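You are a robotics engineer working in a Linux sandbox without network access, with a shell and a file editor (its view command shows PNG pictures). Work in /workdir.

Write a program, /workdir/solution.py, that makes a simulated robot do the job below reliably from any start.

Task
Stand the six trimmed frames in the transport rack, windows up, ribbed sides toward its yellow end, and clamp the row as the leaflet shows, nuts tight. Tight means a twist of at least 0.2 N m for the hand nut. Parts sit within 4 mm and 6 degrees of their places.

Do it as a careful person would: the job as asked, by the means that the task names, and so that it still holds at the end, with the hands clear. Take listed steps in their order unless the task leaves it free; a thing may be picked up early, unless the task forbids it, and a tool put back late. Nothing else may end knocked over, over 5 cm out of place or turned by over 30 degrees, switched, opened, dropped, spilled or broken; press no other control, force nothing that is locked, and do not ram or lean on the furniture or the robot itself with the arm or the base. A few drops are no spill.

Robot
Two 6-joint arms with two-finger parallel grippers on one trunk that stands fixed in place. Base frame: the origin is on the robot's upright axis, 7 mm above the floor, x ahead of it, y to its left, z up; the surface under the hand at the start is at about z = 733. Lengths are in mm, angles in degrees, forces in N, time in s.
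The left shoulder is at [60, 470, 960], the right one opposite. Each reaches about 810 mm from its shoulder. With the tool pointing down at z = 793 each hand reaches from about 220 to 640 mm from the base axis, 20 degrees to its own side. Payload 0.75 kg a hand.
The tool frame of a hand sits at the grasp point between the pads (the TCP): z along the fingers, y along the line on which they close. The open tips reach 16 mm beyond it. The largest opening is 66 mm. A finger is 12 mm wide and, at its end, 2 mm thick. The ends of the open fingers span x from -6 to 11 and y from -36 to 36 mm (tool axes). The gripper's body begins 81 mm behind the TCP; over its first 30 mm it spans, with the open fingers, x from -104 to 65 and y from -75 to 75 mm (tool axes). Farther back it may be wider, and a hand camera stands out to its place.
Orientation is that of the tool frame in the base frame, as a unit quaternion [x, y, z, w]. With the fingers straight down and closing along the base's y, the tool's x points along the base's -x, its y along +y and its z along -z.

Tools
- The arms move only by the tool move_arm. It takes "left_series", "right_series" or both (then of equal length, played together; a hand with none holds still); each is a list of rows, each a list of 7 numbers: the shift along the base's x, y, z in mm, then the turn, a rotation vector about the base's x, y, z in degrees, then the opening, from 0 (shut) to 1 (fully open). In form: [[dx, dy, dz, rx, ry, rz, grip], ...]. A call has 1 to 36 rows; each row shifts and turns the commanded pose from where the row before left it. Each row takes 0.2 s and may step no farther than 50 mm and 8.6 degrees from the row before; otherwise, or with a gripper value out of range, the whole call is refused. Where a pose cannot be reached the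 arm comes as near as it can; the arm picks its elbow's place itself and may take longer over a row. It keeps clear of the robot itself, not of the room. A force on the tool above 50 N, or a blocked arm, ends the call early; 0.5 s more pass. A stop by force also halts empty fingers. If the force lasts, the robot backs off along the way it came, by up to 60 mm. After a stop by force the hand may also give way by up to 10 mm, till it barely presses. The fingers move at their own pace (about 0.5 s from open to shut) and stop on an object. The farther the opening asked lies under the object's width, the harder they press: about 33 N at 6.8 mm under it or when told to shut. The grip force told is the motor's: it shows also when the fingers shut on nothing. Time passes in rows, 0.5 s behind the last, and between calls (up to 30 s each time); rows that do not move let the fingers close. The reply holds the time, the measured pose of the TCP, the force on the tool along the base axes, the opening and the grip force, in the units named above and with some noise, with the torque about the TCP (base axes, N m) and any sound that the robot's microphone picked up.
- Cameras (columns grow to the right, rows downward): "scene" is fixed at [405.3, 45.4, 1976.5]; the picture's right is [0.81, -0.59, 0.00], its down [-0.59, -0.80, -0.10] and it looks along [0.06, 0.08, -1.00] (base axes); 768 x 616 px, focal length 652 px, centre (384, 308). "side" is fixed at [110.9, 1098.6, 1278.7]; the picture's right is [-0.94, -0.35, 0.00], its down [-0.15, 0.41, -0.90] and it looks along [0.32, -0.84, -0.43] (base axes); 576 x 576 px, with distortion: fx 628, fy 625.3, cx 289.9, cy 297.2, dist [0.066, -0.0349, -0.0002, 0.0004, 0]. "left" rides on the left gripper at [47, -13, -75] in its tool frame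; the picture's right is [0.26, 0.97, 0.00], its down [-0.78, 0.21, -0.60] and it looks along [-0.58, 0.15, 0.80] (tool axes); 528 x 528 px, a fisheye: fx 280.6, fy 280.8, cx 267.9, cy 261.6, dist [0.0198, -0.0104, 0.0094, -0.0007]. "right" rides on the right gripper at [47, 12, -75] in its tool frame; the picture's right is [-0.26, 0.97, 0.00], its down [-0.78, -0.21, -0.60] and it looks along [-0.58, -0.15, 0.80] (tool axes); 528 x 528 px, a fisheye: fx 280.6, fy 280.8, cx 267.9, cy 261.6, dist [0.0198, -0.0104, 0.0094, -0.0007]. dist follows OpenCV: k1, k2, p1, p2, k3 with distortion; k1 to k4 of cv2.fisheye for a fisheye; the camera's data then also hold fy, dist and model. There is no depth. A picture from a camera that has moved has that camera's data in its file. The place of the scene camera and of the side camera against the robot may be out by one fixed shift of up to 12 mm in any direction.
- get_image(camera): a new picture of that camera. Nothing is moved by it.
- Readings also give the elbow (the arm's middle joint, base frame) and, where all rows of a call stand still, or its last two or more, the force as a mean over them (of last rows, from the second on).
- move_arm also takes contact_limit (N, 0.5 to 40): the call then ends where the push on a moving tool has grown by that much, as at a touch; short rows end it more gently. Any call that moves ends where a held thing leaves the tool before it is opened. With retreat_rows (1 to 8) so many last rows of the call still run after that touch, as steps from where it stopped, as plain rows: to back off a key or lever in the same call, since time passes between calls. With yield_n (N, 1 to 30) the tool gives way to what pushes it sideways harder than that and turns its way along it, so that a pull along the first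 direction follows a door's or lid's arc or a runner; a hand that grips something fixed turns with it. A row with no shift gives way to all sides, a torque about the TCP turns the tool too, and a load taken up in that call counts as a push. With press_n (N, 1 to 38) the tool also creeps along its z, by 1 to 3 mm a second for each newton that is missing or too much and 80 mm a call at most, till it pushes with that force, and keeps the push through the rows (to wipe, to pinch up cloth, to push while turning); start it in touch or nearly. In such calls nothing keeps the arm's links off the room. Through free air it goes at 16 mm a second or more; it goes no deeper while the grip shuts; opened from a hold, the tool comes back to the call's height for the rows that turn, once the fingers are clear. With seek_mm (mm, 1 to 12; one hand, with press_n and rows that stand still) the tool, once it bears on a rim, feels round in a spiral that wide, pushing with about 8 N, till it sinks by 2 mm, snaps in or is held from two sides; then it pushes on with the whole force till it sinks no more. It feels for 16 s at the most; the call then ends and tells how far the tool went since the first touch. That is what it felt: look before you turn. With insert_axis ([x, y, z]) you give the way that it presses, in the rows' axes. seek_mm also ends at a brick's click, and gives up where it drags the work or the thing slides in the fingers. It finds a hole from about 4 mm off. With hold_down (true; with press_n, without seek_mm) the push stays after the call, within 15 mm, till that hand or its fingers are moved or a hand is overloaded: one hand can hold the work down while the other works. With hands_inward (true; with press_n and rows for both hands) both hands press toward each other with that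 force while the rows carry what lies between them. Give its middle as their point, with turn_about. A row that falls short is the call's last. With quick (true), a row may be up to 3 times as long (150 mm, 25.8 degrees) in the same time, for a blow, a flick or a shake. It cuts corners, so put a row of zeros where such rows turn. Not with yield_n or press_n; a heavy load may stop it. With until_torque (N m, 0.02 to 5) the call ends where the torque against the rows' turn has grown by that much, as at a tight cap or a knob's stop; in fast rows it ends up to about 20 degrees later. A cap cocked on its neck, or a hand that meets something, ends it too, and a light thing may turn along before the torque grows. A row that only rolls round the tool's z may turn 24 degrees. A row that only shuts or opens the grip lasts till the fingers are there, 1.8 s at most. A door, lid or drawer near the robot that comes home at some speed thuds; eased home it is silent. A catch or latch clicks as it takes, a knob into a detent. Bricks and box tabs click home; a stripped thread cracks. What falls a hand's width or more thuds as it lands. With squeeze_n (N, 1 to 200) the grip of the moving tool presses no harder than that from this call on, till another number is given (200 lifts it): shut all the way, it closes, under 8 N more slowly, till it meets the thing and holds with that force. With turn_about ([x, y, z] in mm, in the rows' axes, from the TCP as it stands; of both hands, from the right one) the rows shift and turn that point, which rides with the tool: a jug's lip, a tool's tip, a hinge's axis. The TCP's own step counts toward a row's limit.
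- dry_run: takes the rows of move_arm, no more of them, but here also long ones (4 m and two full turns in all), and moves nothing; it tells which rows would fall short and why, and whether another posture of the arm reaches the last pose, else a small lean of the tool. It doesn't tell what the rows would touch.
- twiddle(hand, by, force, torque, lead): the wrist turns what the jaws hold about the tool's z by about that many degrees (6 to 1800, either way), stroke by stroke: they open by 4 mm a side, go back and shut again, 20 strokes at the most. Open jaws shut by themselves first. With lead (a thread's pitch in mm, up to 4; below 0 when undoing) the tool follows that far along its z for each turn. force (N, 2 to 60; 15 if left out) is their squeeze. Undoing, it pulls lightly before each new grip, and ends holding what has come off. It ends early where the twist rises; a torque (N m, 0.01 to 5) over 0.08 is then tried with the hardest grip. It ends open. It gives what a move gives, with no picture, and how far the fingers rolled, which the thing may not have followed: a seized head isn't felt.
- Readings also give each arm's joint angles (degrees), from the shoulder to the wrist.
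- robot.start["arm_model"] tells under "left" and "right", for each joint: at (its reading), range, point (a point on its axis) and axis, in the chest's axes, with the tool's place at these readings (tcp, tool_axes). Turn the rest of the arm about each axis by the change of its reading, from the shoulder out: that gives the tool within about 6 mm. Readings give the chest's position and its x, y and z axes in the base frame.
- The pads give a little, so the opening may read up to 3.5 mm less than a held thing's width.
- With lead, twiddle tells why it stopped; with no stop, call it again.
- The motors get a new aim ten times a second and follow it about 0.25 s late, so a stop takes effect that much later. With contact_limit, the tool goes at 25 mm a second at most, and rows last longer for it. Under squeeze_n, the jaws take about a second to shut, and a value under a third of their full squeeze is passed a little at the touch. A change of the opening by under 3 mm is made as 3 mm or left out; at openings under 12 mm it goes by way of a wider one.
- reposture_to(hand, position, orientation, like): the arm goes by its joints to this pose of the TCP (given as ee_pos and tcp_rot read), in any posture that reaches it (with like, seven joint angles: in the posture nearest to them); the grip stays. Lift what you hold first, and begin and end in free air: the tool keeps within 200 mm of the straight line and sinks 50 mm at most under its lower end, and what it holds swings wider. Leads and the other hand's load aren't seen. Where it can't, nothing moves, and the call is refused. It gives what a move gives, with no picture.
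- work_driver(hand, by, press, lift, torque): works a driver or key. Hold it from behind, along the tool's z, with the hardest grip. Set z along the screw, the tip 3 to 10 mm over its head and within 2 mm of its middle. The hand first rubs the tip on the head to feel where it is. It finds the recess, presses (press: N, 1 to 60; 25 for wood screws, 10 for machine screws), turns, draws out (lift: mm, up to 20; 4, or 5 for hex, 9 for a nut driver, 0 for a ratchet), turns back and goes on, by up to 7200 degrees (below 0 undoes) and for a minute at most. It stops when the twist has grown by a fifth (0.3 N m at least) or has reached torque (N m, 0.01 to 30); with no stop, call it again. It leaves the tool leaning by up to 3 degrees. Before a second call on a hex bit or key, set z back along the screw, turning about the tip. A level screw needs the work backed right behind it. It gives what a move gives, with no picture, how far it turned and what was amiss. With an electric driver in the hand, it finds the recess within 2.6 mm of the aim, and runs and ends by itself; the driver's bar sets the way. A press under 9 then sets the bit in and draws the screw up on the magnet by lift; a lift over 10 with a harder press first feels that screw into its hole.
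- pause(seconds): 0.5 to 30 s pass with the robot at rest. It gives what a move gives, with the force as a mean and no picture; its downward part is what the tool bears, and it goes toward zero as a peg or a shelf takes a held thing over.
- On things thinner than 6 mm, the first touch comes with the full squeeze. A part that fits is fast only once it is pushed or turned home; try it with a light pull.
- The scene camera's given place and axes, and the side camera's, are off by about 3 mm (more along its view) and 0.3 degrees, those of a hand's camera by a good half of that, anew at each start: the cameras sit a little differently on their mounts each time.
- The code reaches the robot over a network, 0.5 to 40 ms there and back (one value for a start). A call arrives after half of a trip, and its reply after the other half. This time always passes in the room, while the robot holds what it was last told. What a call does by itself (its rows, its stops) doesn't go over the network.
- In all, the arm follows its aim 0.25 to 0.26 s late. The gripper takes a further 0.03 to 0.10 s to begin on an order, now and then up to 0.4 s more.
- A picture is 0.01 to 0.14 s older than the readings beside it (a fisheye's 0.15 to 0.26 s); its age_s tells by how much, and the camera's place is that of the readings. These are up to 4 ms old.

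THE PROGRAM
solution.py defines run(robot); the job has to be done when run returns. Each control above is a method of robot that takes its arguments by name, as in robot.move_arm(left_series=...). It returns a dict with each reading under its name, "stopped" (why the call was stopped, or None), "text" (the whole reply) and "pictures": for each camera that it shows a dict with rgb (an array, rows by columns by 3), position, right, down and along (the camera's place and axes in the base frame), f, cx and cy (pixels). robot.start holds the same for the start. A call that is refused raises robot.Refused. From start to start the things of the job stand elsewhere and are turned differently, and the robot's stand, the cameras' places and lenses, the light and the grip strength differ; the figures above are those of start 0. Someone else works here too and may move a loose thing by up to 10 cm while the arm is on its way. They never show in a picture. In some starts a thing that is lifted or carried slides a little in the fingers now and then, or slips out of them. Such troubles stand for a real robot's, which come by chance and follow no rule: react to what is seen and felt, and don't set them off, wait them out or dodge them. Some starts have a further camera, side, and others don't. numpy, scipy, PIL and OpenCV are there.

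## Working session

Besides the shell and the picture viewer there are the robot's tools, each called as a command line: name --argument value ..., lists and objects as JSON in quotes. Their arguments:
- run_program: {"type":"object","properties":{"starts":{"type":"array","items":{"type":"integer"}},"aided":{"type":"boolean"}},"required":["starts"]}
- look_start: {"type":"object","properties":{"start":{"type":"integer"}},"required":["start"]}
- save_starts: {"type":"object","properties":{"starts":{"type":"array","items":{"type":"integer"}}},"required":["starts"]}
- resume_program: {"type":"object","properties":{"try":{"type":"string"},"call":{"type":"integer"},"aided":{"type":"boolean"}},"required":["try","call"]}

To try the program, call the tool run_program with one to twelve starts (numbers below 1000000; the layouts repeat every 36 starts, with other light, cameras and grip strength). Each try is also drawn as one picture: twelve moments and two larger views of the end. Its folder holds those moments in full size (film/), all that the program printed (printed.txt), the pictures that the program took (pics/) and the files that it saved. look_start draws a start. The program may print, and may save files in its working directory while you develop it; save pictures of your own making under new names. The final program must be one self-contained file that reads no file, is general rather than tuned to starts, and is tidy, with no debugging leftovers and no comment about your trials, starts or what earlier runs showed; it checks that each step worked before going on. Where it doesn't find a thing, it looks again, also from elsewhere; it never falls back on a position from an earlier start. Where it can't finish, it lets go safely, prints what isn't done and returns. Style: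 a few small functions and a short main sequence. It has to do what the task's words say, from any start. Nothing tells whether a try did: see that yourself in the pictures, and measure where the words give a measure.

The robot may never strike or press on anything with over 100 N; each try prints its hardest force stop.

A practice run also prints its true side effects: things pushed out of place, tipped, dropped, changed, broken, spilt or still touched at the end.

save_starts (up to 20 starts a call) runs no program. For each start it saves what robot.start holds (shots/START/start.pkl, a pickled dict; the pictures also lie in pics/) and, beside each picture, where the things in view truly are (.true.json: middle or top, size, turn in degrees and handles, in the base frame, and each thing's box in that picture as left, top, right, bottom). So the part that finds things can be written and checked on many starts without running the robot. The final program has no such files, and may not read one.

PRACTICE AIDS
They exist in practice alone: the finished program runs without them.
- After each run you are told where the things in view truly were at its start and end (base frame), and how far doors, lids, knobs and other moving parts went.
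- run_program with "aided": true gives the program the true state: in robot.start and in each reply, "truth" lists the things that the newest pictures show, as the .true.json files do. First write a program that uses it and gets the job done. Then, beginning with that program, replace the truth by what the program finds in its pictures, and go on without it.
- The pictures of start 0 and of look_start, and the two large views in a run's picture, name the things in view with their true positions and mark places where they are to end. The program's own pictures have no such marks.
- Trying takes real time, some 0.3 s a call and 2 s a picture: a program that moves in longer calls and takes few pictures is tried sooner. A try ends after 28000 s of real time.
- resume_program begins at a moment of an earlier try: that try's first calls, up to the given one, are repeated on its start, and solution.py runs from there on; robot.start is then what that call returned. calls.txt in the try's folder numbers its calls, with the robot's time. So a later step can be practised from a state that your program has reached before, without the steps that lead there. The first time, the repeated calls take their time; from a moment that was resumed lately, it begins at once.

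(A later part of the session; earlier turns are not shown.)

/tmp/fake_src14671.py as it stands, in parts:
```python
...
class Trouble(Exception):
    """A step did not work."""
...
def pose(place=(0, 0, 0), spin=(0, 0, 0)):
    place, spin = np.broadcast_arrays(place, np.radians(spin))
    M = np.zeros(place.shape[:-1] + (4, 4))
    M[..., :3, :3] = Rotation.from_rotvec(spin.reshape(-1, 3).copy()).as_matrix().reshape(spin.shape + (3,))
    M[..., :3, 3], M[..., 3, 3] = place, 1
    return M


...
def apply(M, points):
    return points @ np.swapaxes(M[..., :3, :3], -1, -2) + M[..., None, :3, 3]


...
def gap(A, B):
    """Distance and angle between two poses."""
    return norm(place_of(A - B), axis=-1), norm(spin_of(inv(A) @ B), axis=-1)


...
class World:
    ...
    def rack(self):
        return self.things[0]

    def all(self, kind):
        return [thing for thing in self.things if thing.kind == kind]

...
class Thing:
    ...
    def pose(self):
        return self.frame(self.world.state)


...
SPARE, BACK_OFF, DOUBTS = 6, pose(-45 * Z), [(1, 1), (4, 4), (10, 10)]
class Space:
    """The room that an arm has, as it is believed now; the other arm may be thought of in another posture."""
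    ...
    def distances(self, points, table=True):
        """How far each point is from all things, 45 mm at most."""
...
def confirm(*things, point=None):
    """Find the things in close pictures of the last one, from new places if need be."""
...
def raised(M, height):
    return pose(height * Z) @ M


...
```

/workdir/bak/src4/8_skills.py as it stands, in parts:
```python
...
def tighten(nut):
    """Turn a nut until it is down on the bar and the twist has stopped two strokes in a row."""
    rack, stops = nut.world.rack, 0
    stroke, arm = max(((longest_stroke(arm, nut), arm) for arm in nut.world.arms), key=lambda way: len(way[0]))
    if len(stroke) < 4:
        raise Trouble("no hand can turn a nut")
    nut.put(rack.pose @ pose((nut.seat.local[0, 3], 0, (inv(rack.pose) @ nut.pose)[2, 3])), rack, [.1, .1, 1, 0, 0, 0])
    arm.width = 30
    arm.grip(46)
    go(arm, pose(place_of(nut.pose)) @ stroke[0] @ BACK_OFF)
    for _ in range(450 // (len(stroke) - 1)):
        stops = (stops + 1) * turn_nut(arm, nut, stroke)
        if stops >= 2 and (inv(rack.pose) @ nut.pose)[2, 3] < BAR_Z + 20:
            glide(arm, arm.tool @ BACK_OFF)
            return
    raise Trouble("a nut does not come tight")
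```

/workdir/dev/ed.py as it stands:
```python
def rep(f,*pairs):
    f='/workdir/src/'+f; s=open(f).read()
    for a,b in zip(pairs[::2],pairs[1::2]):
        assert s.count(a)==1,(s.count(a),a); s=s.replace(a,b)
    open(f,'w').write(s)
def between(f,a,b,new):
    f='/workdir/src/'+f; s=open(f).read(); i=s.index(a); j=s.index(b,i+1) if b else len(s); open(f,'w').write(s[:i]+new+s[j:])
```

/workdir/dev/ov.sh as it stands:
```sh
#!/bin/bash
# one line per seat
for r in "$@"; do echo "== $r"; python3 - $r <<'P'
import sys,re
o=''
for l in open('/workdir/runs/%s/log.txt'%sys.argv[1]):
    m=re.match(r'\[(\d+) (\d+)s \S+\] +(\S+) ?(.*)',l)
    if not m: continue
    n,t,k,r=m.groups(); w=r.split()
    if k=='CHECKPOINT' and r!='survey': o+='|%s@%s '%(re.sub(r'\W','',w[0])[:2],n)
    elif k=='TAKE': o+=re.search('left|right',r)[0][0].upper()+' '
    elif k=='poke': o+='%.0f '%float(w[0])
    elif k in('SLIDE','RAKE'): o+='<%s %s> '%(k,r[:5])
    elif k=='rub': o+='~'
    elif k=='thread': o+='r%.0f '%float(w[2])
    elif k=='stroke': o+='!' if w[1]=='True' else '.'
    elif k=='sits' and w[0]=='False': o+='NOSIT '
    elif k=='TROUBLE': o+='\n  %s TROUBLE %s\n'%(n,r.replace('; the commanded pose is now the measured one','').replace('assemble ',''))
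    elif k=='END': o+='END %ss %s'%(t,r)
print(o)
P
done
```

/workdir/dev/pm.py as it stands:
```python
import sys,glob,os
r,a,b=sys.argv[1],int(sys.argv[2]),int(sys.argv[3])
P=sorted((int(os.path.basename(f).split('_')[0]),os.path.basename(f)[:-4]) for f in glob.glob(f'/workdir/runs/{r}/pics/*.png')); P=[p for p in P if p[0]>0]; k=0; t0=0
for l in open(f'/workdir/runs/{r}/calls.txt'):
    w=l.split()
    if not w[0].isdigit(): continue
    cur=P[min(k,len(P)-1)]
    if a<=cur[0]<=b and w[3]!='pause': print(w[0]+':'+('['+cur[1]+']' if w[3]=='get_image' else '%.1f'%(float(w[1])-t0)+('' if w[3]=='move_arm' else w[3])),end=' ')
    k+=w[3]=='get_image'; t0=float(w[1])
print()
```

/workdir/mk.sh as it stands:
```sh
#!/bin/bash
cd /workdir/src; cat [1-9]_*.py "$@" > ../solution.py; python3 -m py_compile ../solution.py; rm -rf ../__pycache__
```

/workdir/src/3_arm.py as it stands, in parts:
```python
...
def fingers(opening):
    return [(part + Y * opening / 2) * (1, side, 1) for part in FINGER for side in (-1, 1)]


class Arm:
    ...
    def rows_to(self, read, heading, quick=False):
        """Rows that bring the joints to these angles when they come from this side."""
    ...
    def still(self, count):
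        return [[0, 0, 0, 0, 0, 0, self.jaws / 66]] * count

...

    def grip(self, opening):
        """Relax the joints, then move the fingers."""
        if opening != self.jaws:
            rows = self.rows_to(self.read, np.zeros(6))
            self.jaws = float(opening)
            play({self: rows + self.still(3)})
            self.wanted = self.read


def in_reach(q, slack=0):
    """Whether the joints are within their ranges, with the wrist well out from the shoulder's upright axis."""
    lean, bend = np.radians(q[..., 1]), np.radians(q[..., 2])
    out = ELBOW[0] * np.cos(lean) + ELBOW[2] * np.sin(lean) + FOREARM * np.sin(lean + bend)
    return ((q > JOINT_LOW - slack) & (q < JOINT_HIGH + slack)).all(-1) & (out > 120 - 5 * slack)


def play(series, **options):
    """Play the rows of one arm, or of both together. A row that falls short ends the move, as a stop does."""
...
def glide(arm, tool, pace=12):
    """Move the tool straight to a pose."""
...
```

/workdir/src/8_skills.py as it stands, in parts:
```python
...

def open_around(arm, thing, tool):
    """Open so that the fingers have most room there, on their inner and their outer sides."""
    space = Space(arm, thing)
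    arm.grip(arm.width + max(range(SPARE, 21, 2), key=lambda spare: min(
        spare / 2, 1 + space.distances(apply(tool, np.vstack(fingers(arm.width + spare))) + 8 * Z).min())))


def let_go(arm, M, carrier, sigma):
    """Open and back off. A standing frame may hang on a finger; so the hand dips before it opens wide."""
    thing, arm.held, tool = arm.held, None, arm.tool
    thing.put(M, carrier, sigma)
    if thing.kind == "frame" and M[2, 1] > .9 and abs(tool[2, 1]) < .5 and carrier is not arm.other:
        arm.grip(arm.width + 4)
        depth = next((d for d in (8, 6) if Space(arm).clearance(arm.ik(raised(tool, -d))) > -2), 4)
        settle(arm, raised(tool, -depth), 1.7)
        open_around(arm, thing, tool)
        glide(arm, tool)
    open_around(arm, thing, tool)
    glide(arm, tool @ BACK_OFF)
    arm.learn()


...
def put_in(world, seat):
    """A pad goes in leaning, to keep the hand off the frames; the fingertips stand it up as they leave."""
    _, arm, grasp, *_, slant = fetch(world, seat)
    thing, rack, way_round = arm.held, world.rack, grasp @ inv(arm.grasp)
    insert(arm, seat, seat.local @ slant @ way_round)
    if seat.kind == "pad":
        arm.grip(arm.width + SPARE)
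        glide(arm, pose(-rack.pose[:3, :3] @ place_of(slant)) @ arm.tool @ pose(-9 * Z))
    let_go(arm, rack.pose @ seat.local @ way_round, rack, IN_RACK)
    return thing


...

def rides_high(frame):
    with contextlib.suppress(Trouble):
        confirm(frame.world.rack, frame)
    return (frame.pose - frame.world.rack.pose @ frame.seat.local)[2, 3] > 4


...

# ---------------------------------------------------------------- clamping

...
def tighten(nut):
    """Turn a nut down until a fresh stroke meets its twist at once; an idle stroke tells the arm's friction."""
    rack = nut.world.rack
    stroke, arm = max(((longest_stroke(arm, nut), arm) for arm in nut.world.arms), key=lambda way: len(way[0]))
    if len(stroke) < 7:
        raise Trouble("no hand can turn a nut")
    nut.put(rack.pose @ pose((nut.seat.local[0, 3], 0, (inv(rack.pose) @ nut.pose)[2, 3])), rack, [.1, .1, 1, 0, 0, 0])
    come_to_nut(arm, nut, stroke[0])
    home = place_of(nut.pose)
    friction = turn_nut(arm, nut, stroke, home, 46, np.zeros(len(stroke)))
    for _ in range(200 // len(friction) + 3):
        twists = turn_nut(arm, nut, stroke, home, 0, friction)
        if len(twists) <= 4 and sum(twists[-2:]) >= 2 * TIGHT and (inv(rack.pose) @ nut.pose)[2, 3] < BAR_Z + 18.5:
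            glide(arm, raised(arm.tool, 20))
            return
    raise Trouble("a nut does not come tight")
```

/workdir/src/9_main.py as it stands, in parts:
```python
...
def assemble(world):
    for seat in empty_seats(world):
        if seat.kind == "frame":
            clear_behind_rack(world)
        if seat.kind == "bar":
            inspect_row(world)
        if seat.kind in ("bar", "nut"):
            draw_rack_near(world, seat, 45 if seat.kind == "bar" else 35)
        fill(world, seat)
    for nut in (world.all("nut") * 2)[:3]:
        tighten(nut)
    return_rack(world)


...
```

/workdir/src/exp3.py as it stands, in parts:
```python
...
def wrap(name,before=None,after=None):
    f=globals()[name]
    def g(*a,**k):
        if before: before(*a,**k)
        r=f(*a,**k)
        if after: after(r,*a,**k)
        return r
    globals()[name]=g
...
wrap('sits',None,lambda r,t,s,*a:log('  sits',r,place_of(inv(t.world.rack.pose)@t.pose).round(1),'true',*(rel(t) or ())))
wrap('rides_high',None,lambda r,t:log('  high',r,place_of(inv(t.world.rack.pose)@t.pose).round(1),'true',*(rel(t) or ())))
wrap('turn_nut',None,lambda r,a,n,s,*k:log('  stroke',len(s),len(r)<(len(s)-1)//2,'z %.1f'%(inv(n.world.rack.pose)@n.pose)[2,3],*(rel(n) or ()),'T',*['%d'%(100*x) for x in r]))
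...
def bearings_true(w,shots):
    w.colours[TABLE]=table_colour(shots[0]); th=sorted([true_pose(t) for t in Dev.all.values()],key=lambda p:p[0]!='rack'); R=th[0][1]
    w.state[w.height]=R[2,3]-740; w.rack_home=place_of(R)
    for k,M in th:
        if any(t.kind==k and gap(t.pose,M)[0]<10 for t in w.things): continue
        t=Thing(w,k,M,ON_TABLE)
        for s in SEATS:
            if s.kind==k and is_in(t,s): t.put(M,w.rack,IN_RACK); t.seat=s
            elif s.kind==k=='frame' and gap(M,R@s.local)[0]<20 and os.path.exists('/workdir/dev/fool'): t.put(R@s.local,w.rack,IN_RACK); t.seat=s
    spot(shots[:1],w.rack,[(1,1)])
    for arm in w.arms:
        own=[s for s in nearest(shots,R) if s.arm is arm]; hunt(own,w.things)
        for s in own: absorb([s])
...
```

View /tmp/m.png

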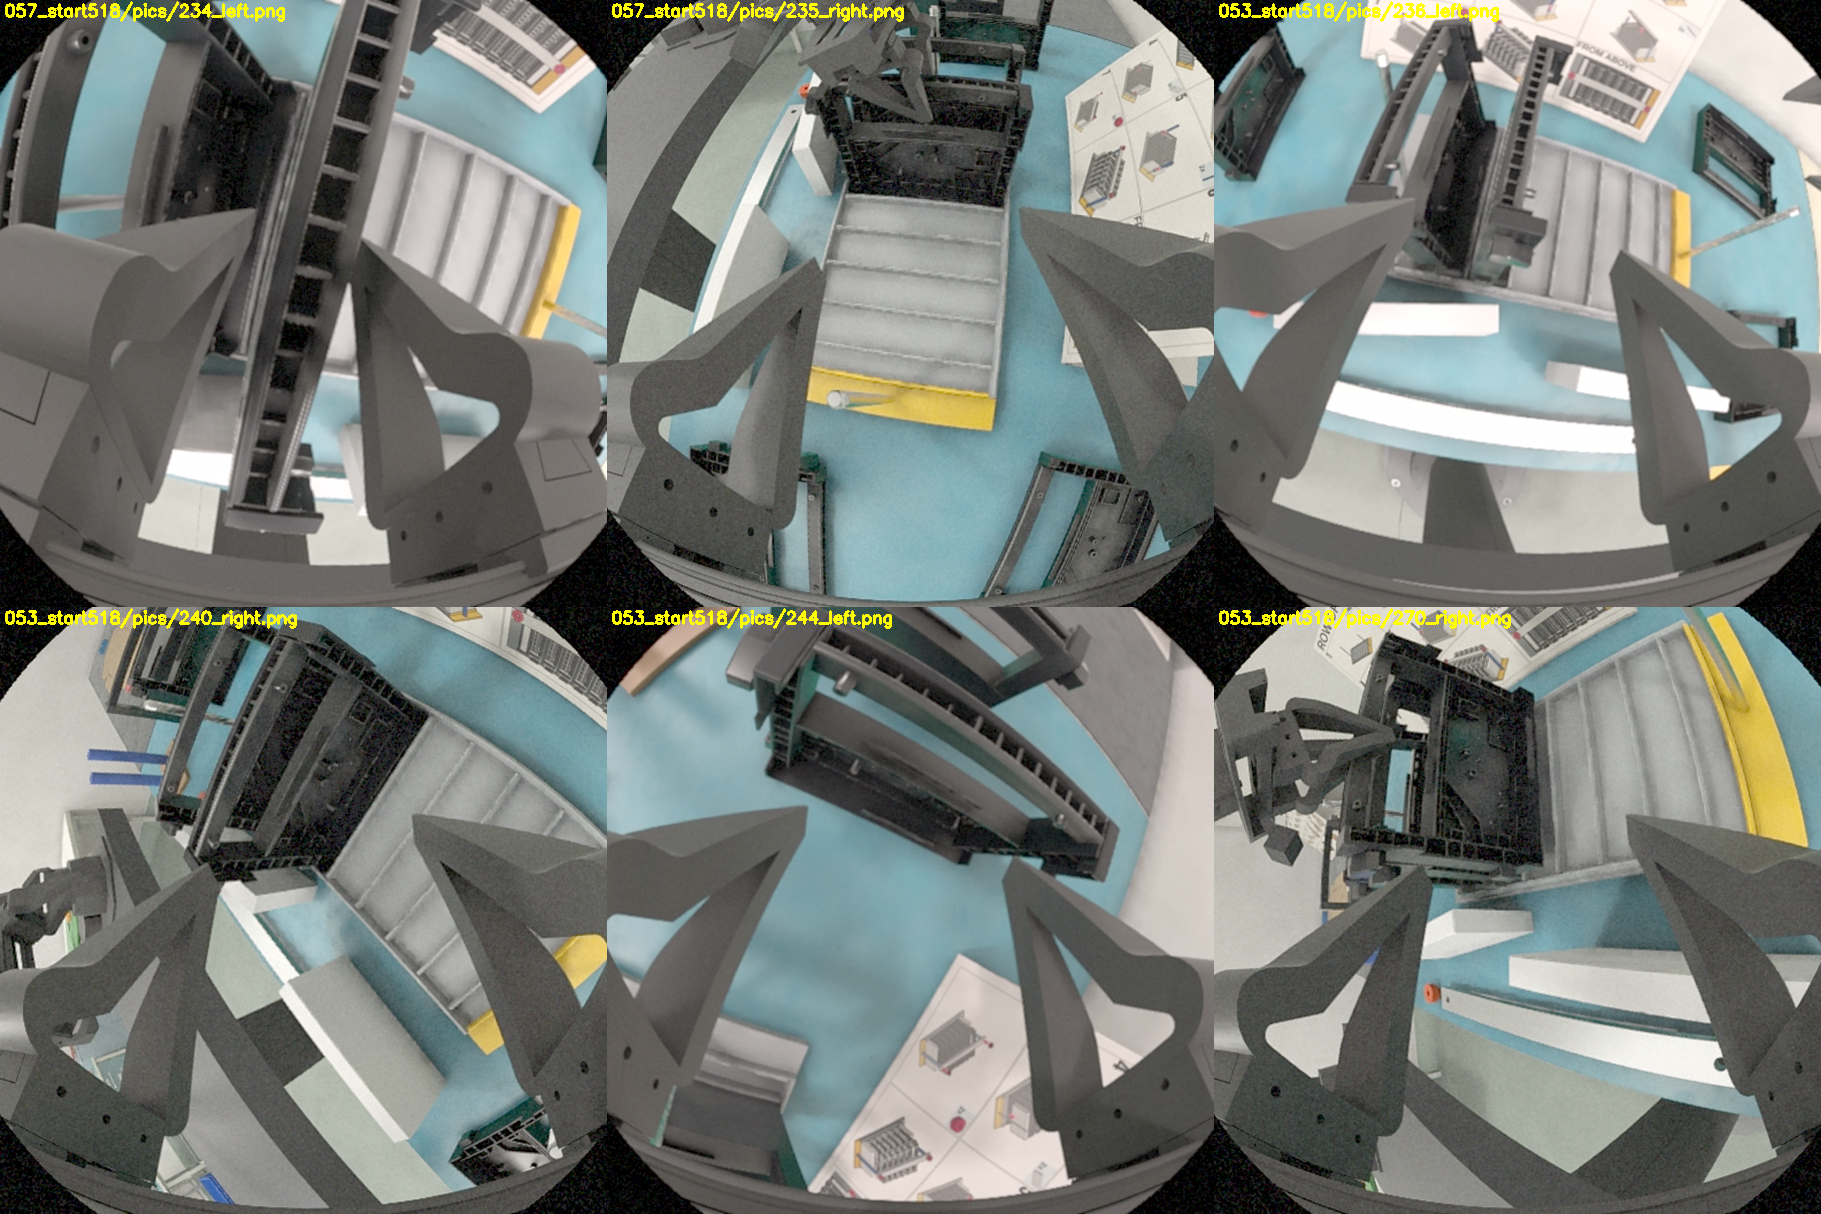

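resume_program --try "053_start518" --call 197 --aided true

```text
start 518: the program ran to its end; ended at 368 s after 14 calls; force stops 0; side effects: row frame is still touched; picture: runs/058_start518/film.png
truly, at the start (base frame, mm): transport rack middle [532.0, 12.0, 832.0], turned -89.0 degrees; trimmed frame middle [567.0, 242.0, 812.0], turned 7.0 degrees; trimmed frame middle [580.0, 325.0, 812.0], turned -179.0 degrees; trimmed frame middle [583.0, 402.0, 812.0], turned 5.0 degrees; trimmed frame middle [529.0, 504.0, 812.0], turned -180.0 degrees; trimmed frame middle [421.0, -330.0, 755.0], turned -82.0 degrees; trimmed frame middle [748.0, -293.0, 755.0], turned 80.0 degrees; foam pad middle [386.0, 150.0, 782.0], turned 12.0 degrees; spacer tube middle [361.0, 477.0, 826.0], turned -107.0 degrees; foam pad middle [369.0, -95.0, 782.0], turned -1.0 degrees; spacer tube middle [344.0, 419.0, 826.0], turned -107.0 degrees; hold-down bar middle [306.0, 46.0, 745.0], turned -89.0 degrees; hand nut middle [301.0, 275.0, 745.0], turned 61.0 degrees; hand nut middle [371.0, 305.0, 745.0], turned -156.0 degrees; peg board middle [353.0, 448.0, 757.0], turned -107.0 degrees
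truly, at the end (base frame, mm): transport rack middle [532.0, 12.0, 832.0], turned -89.0 degrees; trimmed frame middle [523.0, 116.0, 826.0], turned 1.0 degrees; trimmed frame middle [525.0, 74.0, 825.0], turned 1.0 degrees; trimmed frame middle [583.0, 402.0, 812.0], turned 5.0 degrees; trimmed frame middle [529.0, 504.0, 812.0], turned -180.0 degrees; trimmed frame middle [421.0, -330.0, 755.0], turned -82.0 degrees; trimmed frame middle [748.0, -293.0, 755.0], turned 80.0 degrees; foam pad middle [386.0, 150.0, 782.0], turned 12.0 degrees; spacer tube middle [361.0, 477.0, 826.0], turned -107.0 degrees; foam pad middle [369.0, -95.0, 782.0], turned -1.0 degrees; spacer tube middle [344.0, 419.0, 826.0], turned -107.0 degrees; hold-down bar middle [306.0, 46.0, 745.0], turned -89.0 degrees; hand nut middle [301.0, 275.0, 745.0], turned 61.0 degrees; hand nut middle [371.0, 305.0, 745.0], turned -156.0 degrees; leaflet middle [806.0, 108.0, 870.0], turned -93.0 degrees; peg board middle [353.0, 448.0, 757.0], turned -107.0 degrees
start [-75.1  -1.5 141.6] 20.0 [([-104.1, -7.2, 88.0], 1.0, 90), ([-62.1, -5.9, 88.0], 1.0, 90)]
[[-0.05, 0.94, 0.33], [1.0, 0.05, 0.01], [-0.01, 0.33, -0.94]]
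open [-74.4  -2.4 141.8] 23.2 [([-104.1, -7.2, 88.0], 1.0, 90), ([-62.1, -5.9, 88.0], 1.0, 90)]
open [-74.1  -2.6 142.2] 26.0 [([-104.1, -7.2, 88.0], 1.0, 90), ([-62.1, -5.9, 88.0], 1.0, 90)]
open [-73.3  -3.  143.7] 29.2 [([-104.1, -7.2, 88.0], 1.0, 90), ([-62.1, -5.9, 88.0], 1.0, 90)]
open [-73.1  -3.1 143.7] 32.0 [([-104.1, -7.2, 89.0], 1.0, 89), ([-62.1, -5.9, 88.0], 1.0, 90)]
```

```bash
cd /workdir/src && PYTHONPATH=../dev python3 - <<'E'
from ed import *
between('3_arm.py','    def grip(self, opening):','def in_reach(','''    def grip(self, opening, gently=False):
        """Relax the joints, then move the fingers; gently, they open in the smallest steps that they can make."""
        if opening != self.jaws:
            rows, steps = self.rows_to(self.read, np.zeros(6)), max(1, int(gently * (opening - self.opening + .4) / 3))
            for jaws in np.linspace(self.opening, opening, steps + 1)[1:]:
                self.jaws = float(jaws)
                rows += self.still(2)
            play({self: rows + self.still(1)})
            self.wanted = self.read


''')
between('8_skills.py','def open_around(','def let_go(','''def open_around(arm, thing, tool):
    """Open so that the fingers have most room there, on their inner and their outer sides."""
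    def room(spare):
        return min(spare / 2, 1 + space.distances(apply(tool, np.vstack(fingers(arm.width + spare))) + 8 * Z).min())

    space = Space(arm, thing)
    arm.grip(arm.width + max(range(SPARE, 21, 2), key=room), gently=True)


''')
rep('8_skills.py','''        open_around(arm, thing, tool)
        glide(arm, tool)
''','''        open_around(arm, thing, raised(tool, -depth))
        glide(arm, tool)
''','''        arm.grip(arm.width + SPARE)
        glide(arm, pose(-rack''','''        arm.grip(arm.width + SPARE, gently=True)
        glide(arm, pose(-rack''','BAR_Z + 18.5','BAR_Z + 20')
between('8_skills.py','def rides_high(','# ---------------------------------------------------------------- clamping','''def is_upset(frame):
    with contextlib.suppress(Trouble):
        confirm(frame.world.rack, frame)
    M = frame.world.rack.pose @ frame.seat.local
    return (frame.pose - M)[2, 3] > 4 or gap(frame.pose, M)[1] > 7


def inspect_row(world):
    """Look whether a later step has tipped a frame or lifted it onto the walls of its slot."""
    for frame in world.all("frame"):
        if all(is_upset(frame) for _ in range(3)):
            frame.seat = None
            raise Trouble("a frame has come out of its place")


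''')
rep('9_main.py','''        if seat.kind == "bar":
            inspect_row''','''        if seat.kind == "bar" or seat.kind == "pad" and not any(pad.seat for pad in world.all("pad")):
            inspect_row''')
rep('exp3.py',"wrap('rides_high'","wrap('is_upset'","[0]<20 and os","[0]<30 and os")
E
cd ..; cat src/exp6.py; ls dev/fool dev/resume_look; python3 dev/pm.py 053_start518 560 620; S=240 C=8 python3 dev/ps.py 053_start518 555 645
```

```text
def _stop(*a): raise RuntimeError
wrap('draw_rack_near',_stop)
508:4.2 509:1.5 510:5.8 511:1.7 512:2.6 514:[565_left] 515:2.4 516:2.3 517:1.1 518:1.5 519:3.9 521:[572_left] 522:11.1 523:7.9 524:1.5 525:2.5 526:1.7 527:2.6 528:5.9 530:[581_right] 531:2.1 532:4.5 533:2.2 535:[587_right] 537:[589_left] 538:13.8 539:5.6 540:2.3 541:2.5 542:6.3 544:[596_right] 545:6.3 547:[599_right] 549:[601_left] 550:11.1 552:[605_right] 553:1.9 554:3.7 556:[609_right] 558:[611_left] 559:11.0 560:3.8 562:[615_right] 563:4.3 564:1.5 566:[619_right] 
20ls: cannot access 'dev/fool': No such file or directory
ls: cannot access 'dev/resume_look': No such file or directory
```

View /tmp/m.png

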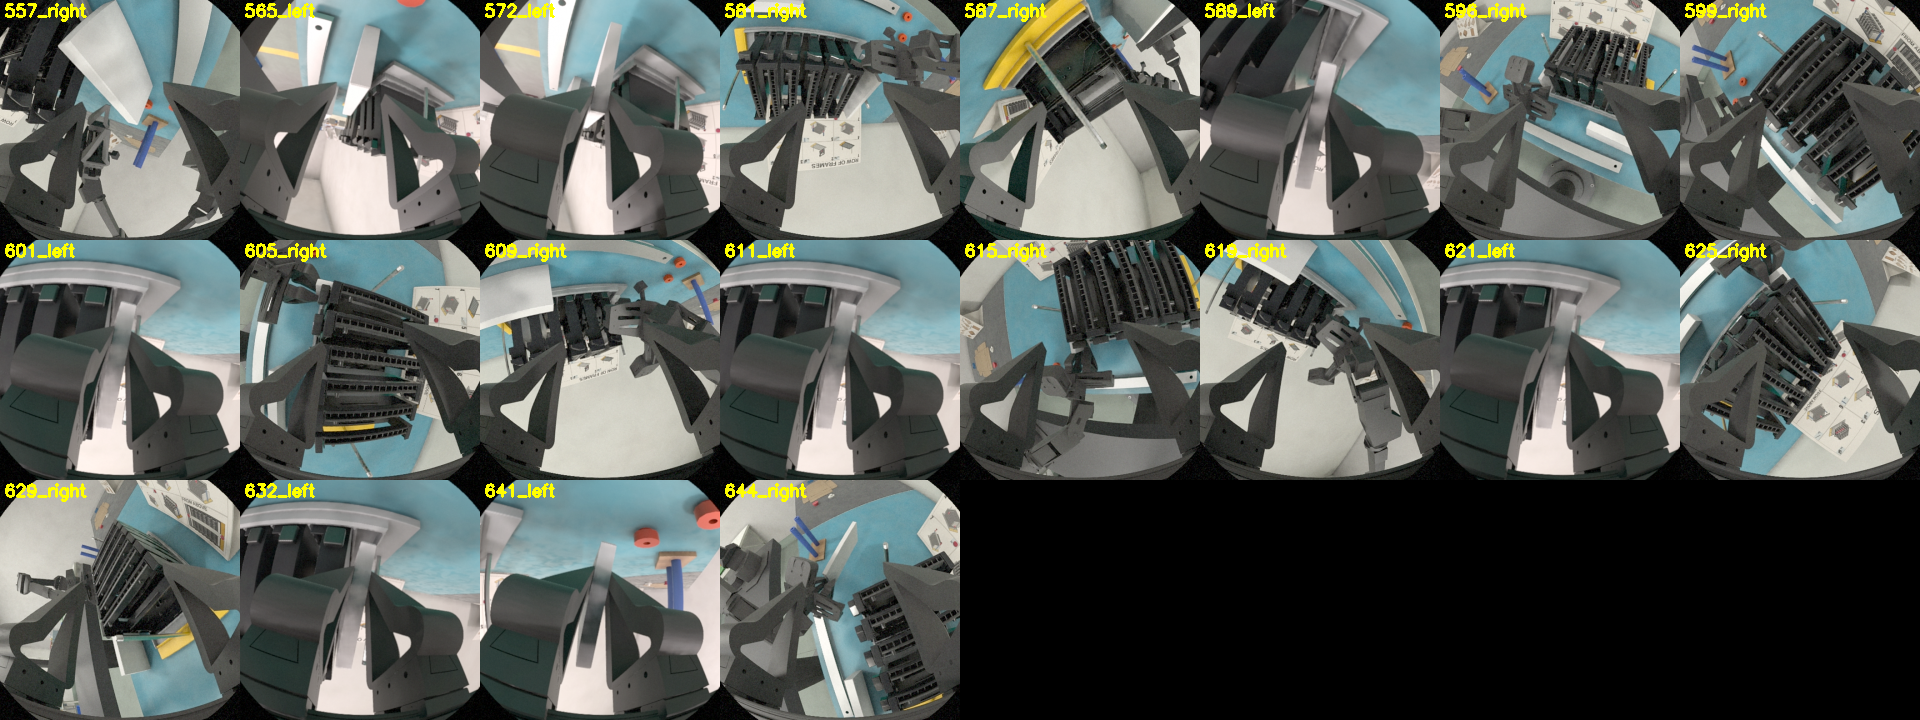

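```bash
cd /workdir && grep -n "def is_upset\|gently\|BAR_Z + 20" src/[1-9]_*.py | cut -c1-150; cat > src/exp6.py <<'E'
def _stop(w,s):
    if s.kind=='tube': raise RuntimeError
wrap('fill',_stop)
E
echo truth > dev/resume.txt; touch dev/fool; ./mk.sh hook.py exp3.py exp6.py
```

```text
src/3_arm.py:138:    def grip(self, opening, gently=False):
src/3_arm.py:139:        """Relax the joints, then move the fingers; gently, they open in the smallest steps that they can make."""
src/3_arm.py:141:            rows, steps = self.rows_to(self.read, np.zeros(6)), max(1, int(gently * (opening - self.opening + .4) / 3))
src/8_skills.py:18:    arm.grip(arm.width + max(range(SPARE, 21, 2), key=room), gently=True)
src/8_skills.py:313:        arm.grip(arm.width + SPARE, gently=True)
src/8_skills.py:327:def is_upset(frame):
src/8_skills.py:439:        if len(twists) <= 4 and sum(twists[-2:]) >= 2 * TIGHT and (inv(rack.pose) @ nut.pose)[2, 3] < BAR_Z + 20:
```

resume_program --try "053_start518" --call 507 --aided true

```text
start 518: the program ran to its end; ended at 2309 s after 608 calls; force stops 0; side effects: none; picture: runs/059_start518/film.png
truly, at the start (base frame, mm): transport rack middle [532.0, 12.0, 832.0], turned -89.0 degrees; trimmed frame middle [567.0, 242.0, 812.0], turned 7.0 degrees; trimmed frame middle [580.0, 325.0, 812.0], turned -179.0 degrees; trimmed frame middle [583.0, 402.0, 812.0], turned 5.0 degrees; trimmed frame middle [529.0, 504.0, 812.0], turned -180.0 degrees; trimmed frame middle [421.0, -330.0, 755.0], turned -82.0 degrees; trimmed frame middle [748.0, -293.0, 755.0], turned 80.0 degrees; foam pad middle [386.0, 150.0, 782.0], turned 12.0 degrees; spacer tube middle [361.0, 477.0, 826.0], turned -107.0 degrees; foam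 pad middle [369.0, -95.0, 782.0], turned -1.0 degrees; spacer tube middle [344.0, 419.0, 826.0], turned -107.0 degrees; hold-down bar middle [306.0, 46.0, 745.0], turned -89.0 degrees; hand nut middle [301.0, 275.0, 745.0], turned 61.0 degrees; hand nut middle [371.0, 305.0, 745.0], turned -156.0 degrees; peg board middle [353.0, 448.0, 757.0], turned -107.0 degrees
truly, at the end (base frame, mm): transport rack middle [532.0, 13.0, 832.0], turned -89.0 degrees; trimmed frame middle [523.0, 117.0, 825.0], turned 2.0 degrees; trimmed frame middle [524.0, 74.0, 825.0], turned 2.0 degrees; trimmed frame middle [525.0, 32.0, 825.0], turned 1.0 degrees; trimmed frame middle [526.0, -9.0, 825.0], turned 2.0 degrees; trimmed frame middle [528.0, -50.0, 825.0], turned 2.0 degrees; trimmed frame middle [529.0, -93.0, 825.0], turned 1.0 degrees; foam pad middle [528.0, 151.0, 795.0], turned 91.0 degrees; spacer tube middle [361.0, 477.0, 826.0], turned -107.0 degrees; foam pad middle [536.0, -126.0, 795.0], turned -88.0 degrees; spacer tube middle [344.0, 419.0, 826.0], turned -107.0 degrees; hold-down bar middle [306.0, 46.0, 745.0], turned -89.0 degrees; hand nut middle [301.0, 275.0, 745.0], turned 61.0 degrees; hand nut middle [371.0, 305.0, 745.0], turned -156.0 degrees; peg board middle [353.0, 448.0, 757.0], turned -107.0 degrees
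Trouble: a frame has come out of its place
Trouble: a frame has come out of its place
```

```bash
cd /workdir; ls; ls dev src bak; cat mk.sh; dev/ov.sh 059_start518
```

```text
bak
dev
mk.sh
pics
runs
shots
solution.py
src
start0
bak:
8_skills_old.py
sol053.py
src1
src10
src11
src2
src3
src4
src5
src6
src7
src8
src9

dev:
a.txt
b.txt
ba.py
ba_005_start0.pkl
ba_005_start4.pkl
ba_005_start9.pkl
base0.py
boxfit.py
boxposes.pkl
calib.pkl
carve.py
carve0.npz
carve1.npz
carve2.py
chain.py
chain.sh
ed.py
exp_nut.py
fake.py
fake.txt
fake0.txt
fake1.txt
fing.py
fing2.py
fit1.py
fit_bar.pkl
fit_frame.pkl
fit_nut.pkl
fit_pad.pkl
fit_rack.pkl
fit_tube.pkl
fool
fr.py
fr2.py
fr3.py
geo.py
gk.py
kfit.py
kfit2.py
kin.py
kin_005_start0_off+sag+play.pkl
kin_005_start0_off+sag.pkl
kin_005_start0_off.pkl
kin_005_start4_off+sag+play.pkl
kin_005_start4_off+sag.pkl
kin_005_start4_off.pkl
kin_005_start9_off+sag+play.pkl
kin_005_start9_off+sag.pkl
kin_005_start9_off.pkl
kposes9.pkl
lagv.py
lg.sh
lib.py
looks.txt
m.png
m2.png
meas.py
meas2.py
meas3.py
mont.py
nuttrack.py
ov.sh
pm.py
poses_005_start0.pkl
poses_005_start4.pkl
poses_005_start9.pkl
pq.py
probe.py
prof.py
ps.py
pz.py
racktrack.py
res.py
res2.py
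resume.txt
rv.py
rv2.py
scene9.pkl
sh.sh
summ.py
summ.txt
sv.py
t.py
t10.py
t11.py
t12.py
t13.py
t14.py
t15.py
t2.py
t3.py
t4.py
t5.py
t6.py
t7.py
t8.py
t9.py
track.py
undef.py
vis0.bak
vis0.py

src:
1_geo.py
2_shapes.py
3_arm.py
4_vision.py
5_find.py
6_paths.py
7_grasps.py
8_skills.py
9_main.py
exp.py
exp2.py
exp3.py
exp4.py
exp5.py
exp6.py
exp7.py
exp8.py
exp9.py
hook.py
#!/bin/bash
cd /workdir/src; cat [1-9]_*.py "$@" > ../solution.py; python3 -m py_compile ../solution.py; rm -rf ../__pycache__
== 059_start518

  81 TROUBLE a frame is not where it should be @ inspect_row is_upset confirm

  103 TROUBLE a frame is not where it should be @ inspect_row is_upset confirm

  132 TROUBLE a frame has come out of its place @ inspect_row
|fr@187 L L -0 
  316 TROUBLE a frame has come out of its place @ inspect_row
|fr@371 L -0 |pa@493 L -1 |pa@549 R -1 END 2309s cpu 462
```

```bash
cd /workdir; cat src/9_main.py; cat dev/lg.sh; cat dev/ov.sh
```

```text
# ---------------------------------------------------------------- the job

def look_around(world):
    shots = survey(world)
    if any(thing.seat for thing in world.things):
        spot(nearest(shots, world.rack.pose)[:3], world.rack, [(2, 1), (10, 4), (30, 10), (60, 20)])
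    else:
        get_bearings(world, shots)
    refit(world, shots)
    find_things(world, shots, STOCK, empty_seats(world)[:1])
    refit(world, shots)
    for kind, (count, _) in STOCK.items():
        if len(world.all(kind)) < count:
            raise Trouble(f"a {kind} is not to be seen")


def unload(arm):
    """Put down what the hand still holds, unless it is well into a seat."""
    thing = arm.held
    if thing and not thing.seat and arm.gripping:
        spot(pictures_of(thing), thing, DOUBTS)
        if not any(is_in(thing, seat, max(4, seat.depth - 5)) for seat in SEATS if seat.kind == thing.kind):
            glide(arm, raised(arm.tool, 15 * (Space(arm).clearance(arm.q) < 5)))
            put_aside(arm)


def withdraw(arm):
    """Empty the hand and fold the arm away."""
    for _ in range(3):
        with contextlib.suppress(Trouble):
            unload(arm)
    with contextlib.suppress(Trouble):
        if arm.held and not arm.held.seat:
            expect_fallen(arm)
        arm.held = None
        arm.grip(max(arm.jaws, arm.width + SPARE))
        if Space(arm).clearance(arm.q) < 10:
            glide(arm, arm.tool @ BACK_OFF)
    with contextlib.suppress(Trouble):
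        travel(arm, AWAY)


def empty_seats(world):
    return [seat for seat in SEATS if all(thing.seat is not seat for thing in world.things)]


def assemble(world):
    for seat in empty_seats(world):
        if seat.kind == "frame":
            clear_behind_rack(world)
        if seat.kind == "bar" or seat.kind == "pad" and not any(pad.seat for pad in world.all("pad")):
            inspect_row(world)
        if seat.kind in ("bar", "nut"):
            draw_rack_near(world, seat, 45 if seat.kind == "bar" else 35)
        fill(world, seat)
    for nut in (world.all("nut") * 2)[:3]:
        tighten(nut)
    return_rack(world)


def run(robot):
    world = World(robot)
    for arm in world.arms:
        arm.resync()
    for _ in range(10):
        try:
            look_around(world)
            assemble(world)
            print("The row is clamped.")
            return
        except (Trouble, robot.Refused) as trouble:
            print("Trouble:", trouble)
            world.setbacks += 1
        finally:
            for arm in sorted(world.arms, key=lambda arm: bool(arm.held)):
                withdraw(arm)
    print("Not done:", *[f"a {seat.kind} is not in place," for seat in empty_seats(world)], "the nuts are not tight.")
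#!/bin/bash
awk -v a=${2:-0} -v b=${3:-999999} '{n=substr($1,2)+0} n>=a&&n<=b' /workdir/runs/$1/log.txt | sed -E 's/^\[([0-9]+) [^]]*\]/\1/; s/ +/ /g; s/\[ /[/g; s/\. /'" "'/g; s/\.\]/]/g; s/-0( |\])/0\1/g; s/^[0-9]+ v/v/' | cut -c1-${W:-190}
#!/bin/bash
# one line per seat
for r in "$@"; do echo "== $r"; python3 - $r <<'P'
import sys,re
o=''
for l in open('/workdir/runs/%s/log.txt'%sys.argv[1]):
    m=re.match(r'\[(\d+) (\d+)s \S+\] +(\S+) ?(.*)',l)
    if not m: continue
    n,t,k,r=m.groups(); w=r.split()
    if k=='CHECKPOINT' and r!='survey': o+='|%s@%s '%(re.sub(r'\W','',w[0])[:2],n)
    elif k=='TAKE': o+=re.search('left|right',r)[0][0].upper()+' '
    elif k=='poke': o+='%.0f '%float(w[0])
    elif k in('SLIDE','RAKE'): o+='<%s %s> '%(k,r[:5])
    elif k=='rub': o+='~'
    elif k=='thread': o+='r%.0f '%float(w[2])
    elif k=='stroke': o+='!' if w[1]=='True' else '.'
    elif k=='sits' and w[0]=='False': o+='NOSIT '
    elif k=='TROUBLE': o+='\n  %s TROUBLE %s\n'%(n,r.replace('; the commanded pose is now the measured one','').replace('assemble ',''))
    elif k=='END': o+='END %ss %s'%(t,r)
print(o)
P
done
```

```bash
cd /workdir; W=200 dev/lg.sh 059_start518 0 400 | head -300
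```

```text
2 CHECKPOINT survey
v0056_1 look_around s rack 0.66 moved 0.4 0.3 err [0.3 0.2 0.2 0 0 0.3]
56 FOUND ra6/0 fr19/18 fr19/19 fr23/19 fr1/0 fr1/1 fr1/0 pa1/0 tu3/0 pa2/0 tu3/0 ba3/0 nu3/0 nu3/0 bo3/0 le26/0
v0065_2 ll rack 0.43++ moved 0.7 0.2 err [0.5 6 -1 0 0 0.3]
v0073_3 lr rack 0.51++ moved 0.9 0.3 err [-0.4 5.7 -1.3 0 0 0.6]
v0073_4 lr frame 0.42++ moved 0.6 0.4 err [-19.5 0.4 -3.3 0.3 19.3 0.8]
v0081_5 ll rack 0.48++ moved 0.4 0.1 err [0 5.3 -1.3 0 0 0.4]
81 TROUBLE a frame is not where it should be @ assemble inspect_row is_upset confirm
81 high False [-105.1 0.9 86.7] true [-124.3 -1.8 90 ] 73 91.0
v0088_6 ll rack 0.47++ moved 0.8 0.0 err [0.4 6 -1.3 0 0 0.5]
v0097_7 rr rack 0.45++ moved 0.3 0.3 err [0.3 5.8 -1.4 0 0 0.2]
v0103_8 ll rack 0.43++ moved 0.6 0.2 err [-0.2 5.6 -1.4 0 0 0.4]
103 TROUBLE a frame is not where it should be @ assemble inspect_row is_upset confirm
103 high False [-63.7 0.2 85 ] true [-44.1 0.8 90 ] 69 90.0
v0113_9 rr rack 0.53++ moved 0.6 0.0 err [0.1 6 -1.4 0 0 0.4]
v0113_0 rr frame 0.32++ moved 0.0 0.0 err [22.2 -1.4 -1.1 0.4 20 0.2]
v0119_1 lr rack 0.55++ moved 0.4 0.0 err [0.3 5.6 -1.5 0 0 0.4]
v0119_2 lr frame 0.59++ moved 13.4 10.2 err [11.1 4.4 4.7 -2.2 10.2 -1 ]
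119 high True [-32.9 5.2 94.4] true [-44.1 0.8 90 ] 69 90.0
v0125_3 rl rack 0.58++ moved 0.7 0.1 err [1.1 5.5 -1.5 0 0 0.4]
v0125_4 rl frame 0.72++ moved 13.0 9.7 err [0.9 -0.4 -2.9 1 1.5 -0.1]
125 high True [-43.2 0.4 87.2] true [-44.1 0.8 90 ] 69 90.0
v0132_5 lr rack 0.59++ moved 0.5 0.0 err [0.6 5.1 -1.5 0 0 0.4]
v0132_6 lr frame 0.81 moved 2.3 1.4 err [-1 0.3 -1.9 0.1 0.4 -0.4]
132 high True [-45.1 1.1 88.1] true [-44.1 0.8 90 ] 69 90.0
132 TROUBLE a frame has come out of its place @ assemble inspect_row
132 WITHDRAW left None
133 WITHDRAW right None
134 CHECKPOINT survey
v0187_7 look_around sll rack 0.71 moved 0.4 0.0 err [0.2 5.1 -1.5 0 0 0.4]
187 FOUND ra6/0 fr19/17 fr19/20 fr1/1 fr1/0 fr1/0 fr1/0 pa1/0 tu3/0 pa2/0 tu3/0 ba2/0 nu2/0 nu3/0 bo2/0 le26/0
187 CHECKPOINT ('frame', -21.0)
194 try 32 0.55
v0194_8 examine lr frame 0.77 moved 1.1 0.3 err [-0.9 0 -1.4 -0.1 0.2 -0.4]
194 TAKE frame [538 57 824] left at[0 57 -10] z[0 -0.4 -0.9] y[0 0.9 -0.4] c3.0 [33 51 46 18 72 30]
v0200_9 approach l frame 0.63 moved 0.0 0.0 err [-0.9 0 -1.4 -0.1 0.2 -0.4]
v0208_0 take ll frame 0.69 moved 0.5 1.2 err [-0.7 0.5 -2.1 1.1 0.3 -0.2]
v0214_1 approach l frame 0.70 moved 0.2 0.2 err [-0.6 0.6 -1.9 1 0.2 -0.1]
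v0227_2 take l frame 0.94 moved 2.6 0.6 err [0.3 0.8 -1.9 0.6 -0.5 -0.1]
227 taken open 14.8 off [1.7 0 -2 ] [0.1 0.3 -0.4]
227 EXCHANGE ('table', 3.4, [437.0, 574.0, 811.0], 'left at[-2 59 -10] z[0 0 -1] y[0.1 1 0 ] c0.0', 'left at[0 57 -10] z[0.5 -0.1 -0.9] y[0.1 1 0 ] c1.1')
v0234_3 carry l frame 0.95 moved 1.4 0.9 err [-3 5.1 -1.5 -0.3 -0.2 -0.8]
241 TAKE frame [437 574 811] left at[0 57 -10] z[0.5 -0.1 -0.9] y[0.1 1 0 ] c1.1 [-25 5 128 38 26 -65]
v0245_4 approach l frame 0.91 moved 1.3 0.1 err [-2.5 3.6 0 0 0 -0.3]
v0251_5 take l frame 0.86 moved 0.7 0.3 err [-3.5 3.3 0.1 -0.2 0.8 -0.5]
251 taken open 15.2 off [-0.8 -0.2 0.4] [-0.2 -0.1 -0.1]
251 INSERT left [49 52 46 -25 65 58]
v0267_6 insert rrl rack 0.75 moved 0.6 0.2 err [0.5 5.6 -1.5 0 0 0.6]
v0267_7 insert rrl frame 0.77 moved 0.3 0.2 err [-1.7 1.3 -1 0 0.1 -0.2]
272 poke -0.2 [-0.3 0.6]
v0286_8 sits lr rack 0.53++ moved 0.2 0.0 err [0.5 5.7 -1.5 0 0 0.6]
v0286_9 sits lr frame 0.64++ moved 0.2 0.1 err [-1.1 0 -0.6 0.1 -0.2 0 ]
286 sits True [-20.2 0.4 87.4] true [-19.1 0.3 88 ] 90 90.0
286 FILLED frame cpu 265 mem 330
v0294_0 ll rack 0.49++ moved 0.2 0.0 err [0.3 5.6 -1.3 0 0 0.6]
v0302_1 lr rack 0.55++ moved 0.4 0.1 err [0.7 5.4 -1.3 0 0 0.5]
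v0302_2 lr frame 0.52++ moved 17.1 18.4 err [4.8 -2 3.3 -1.4 -1.4 0.5]
302 high True [-119.6 -4.9 93.1] true [-124.3 -2.8 90 ] 73 91.0
v0310_3 lr rack 0.70 moved 0.3 0.0 err [0.4 5.5 -1.3 0 0 0.4]
v0310_4 lr frame 0.78 moved 0.6 0.8 err [-0.3 1 0.6 -0.4 0.3 -0.9]
310 high True [-124.5 -1.9 90.6] true [-124.3 -2.8 90 ] 73 91.0
v0316_5 rl rack 0.67++ moved 0.1 0.0 err [0.6 5.6 -1.3 0 0 0.5]
v0316_6 rl frame 0.67++ moved 0.7 0.4 err [-0.4 1.3 -0.1 0.1 0.3 -0.8]
316 high True [-124.6 -1.6 89.9] true [-124.3 -2.8 90 ] 73 91.0
316 TROUBLE a frame has come out of its place @ assemble inspect_row
316 WITHDRAW left None
317 WITHDRAW right None
318 CHECKPOINT survey
v0371_7 look_around slr rack 0.70 moved 0.5 0.0 err [0.2 5.3 -1.3 0 0 0.5]
371 FOUND ra6/0 fr24/19 fr0/0 fr1/1 fr1/0 fr1/0 fr6/3 pa2/0 tu4/0 pa2/0 tu4/0 ba3/0 nu3/0 nu4/0 bo4/0 le26/0
371 CHECKPOINT ('frame', -105.0)
378 try 4 0.37
v0378_8 examine ll frame 0.52++ moved 3.2 2.1 err [-4.9 -0.3 1.3 -1.4 4.5 -0.9]
378 TAKE frame [531 141 827] left at[-35 57 -10] z[0.3 -0.2 -0.9] y[0 1 -0.2] c0.6 [36 26 90 -3 42 42]
v0383_9 approach l frame 0.52 moved 0.0 0.0 err [-4.9 -0.3 1.3 -1.4 4.5 -0.9]
v0393_0 take ll frame 0.47++ moved 2.6 1.4 err [-4.2 1.7 -0.6 -0.7 3.4 -1.2]
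```

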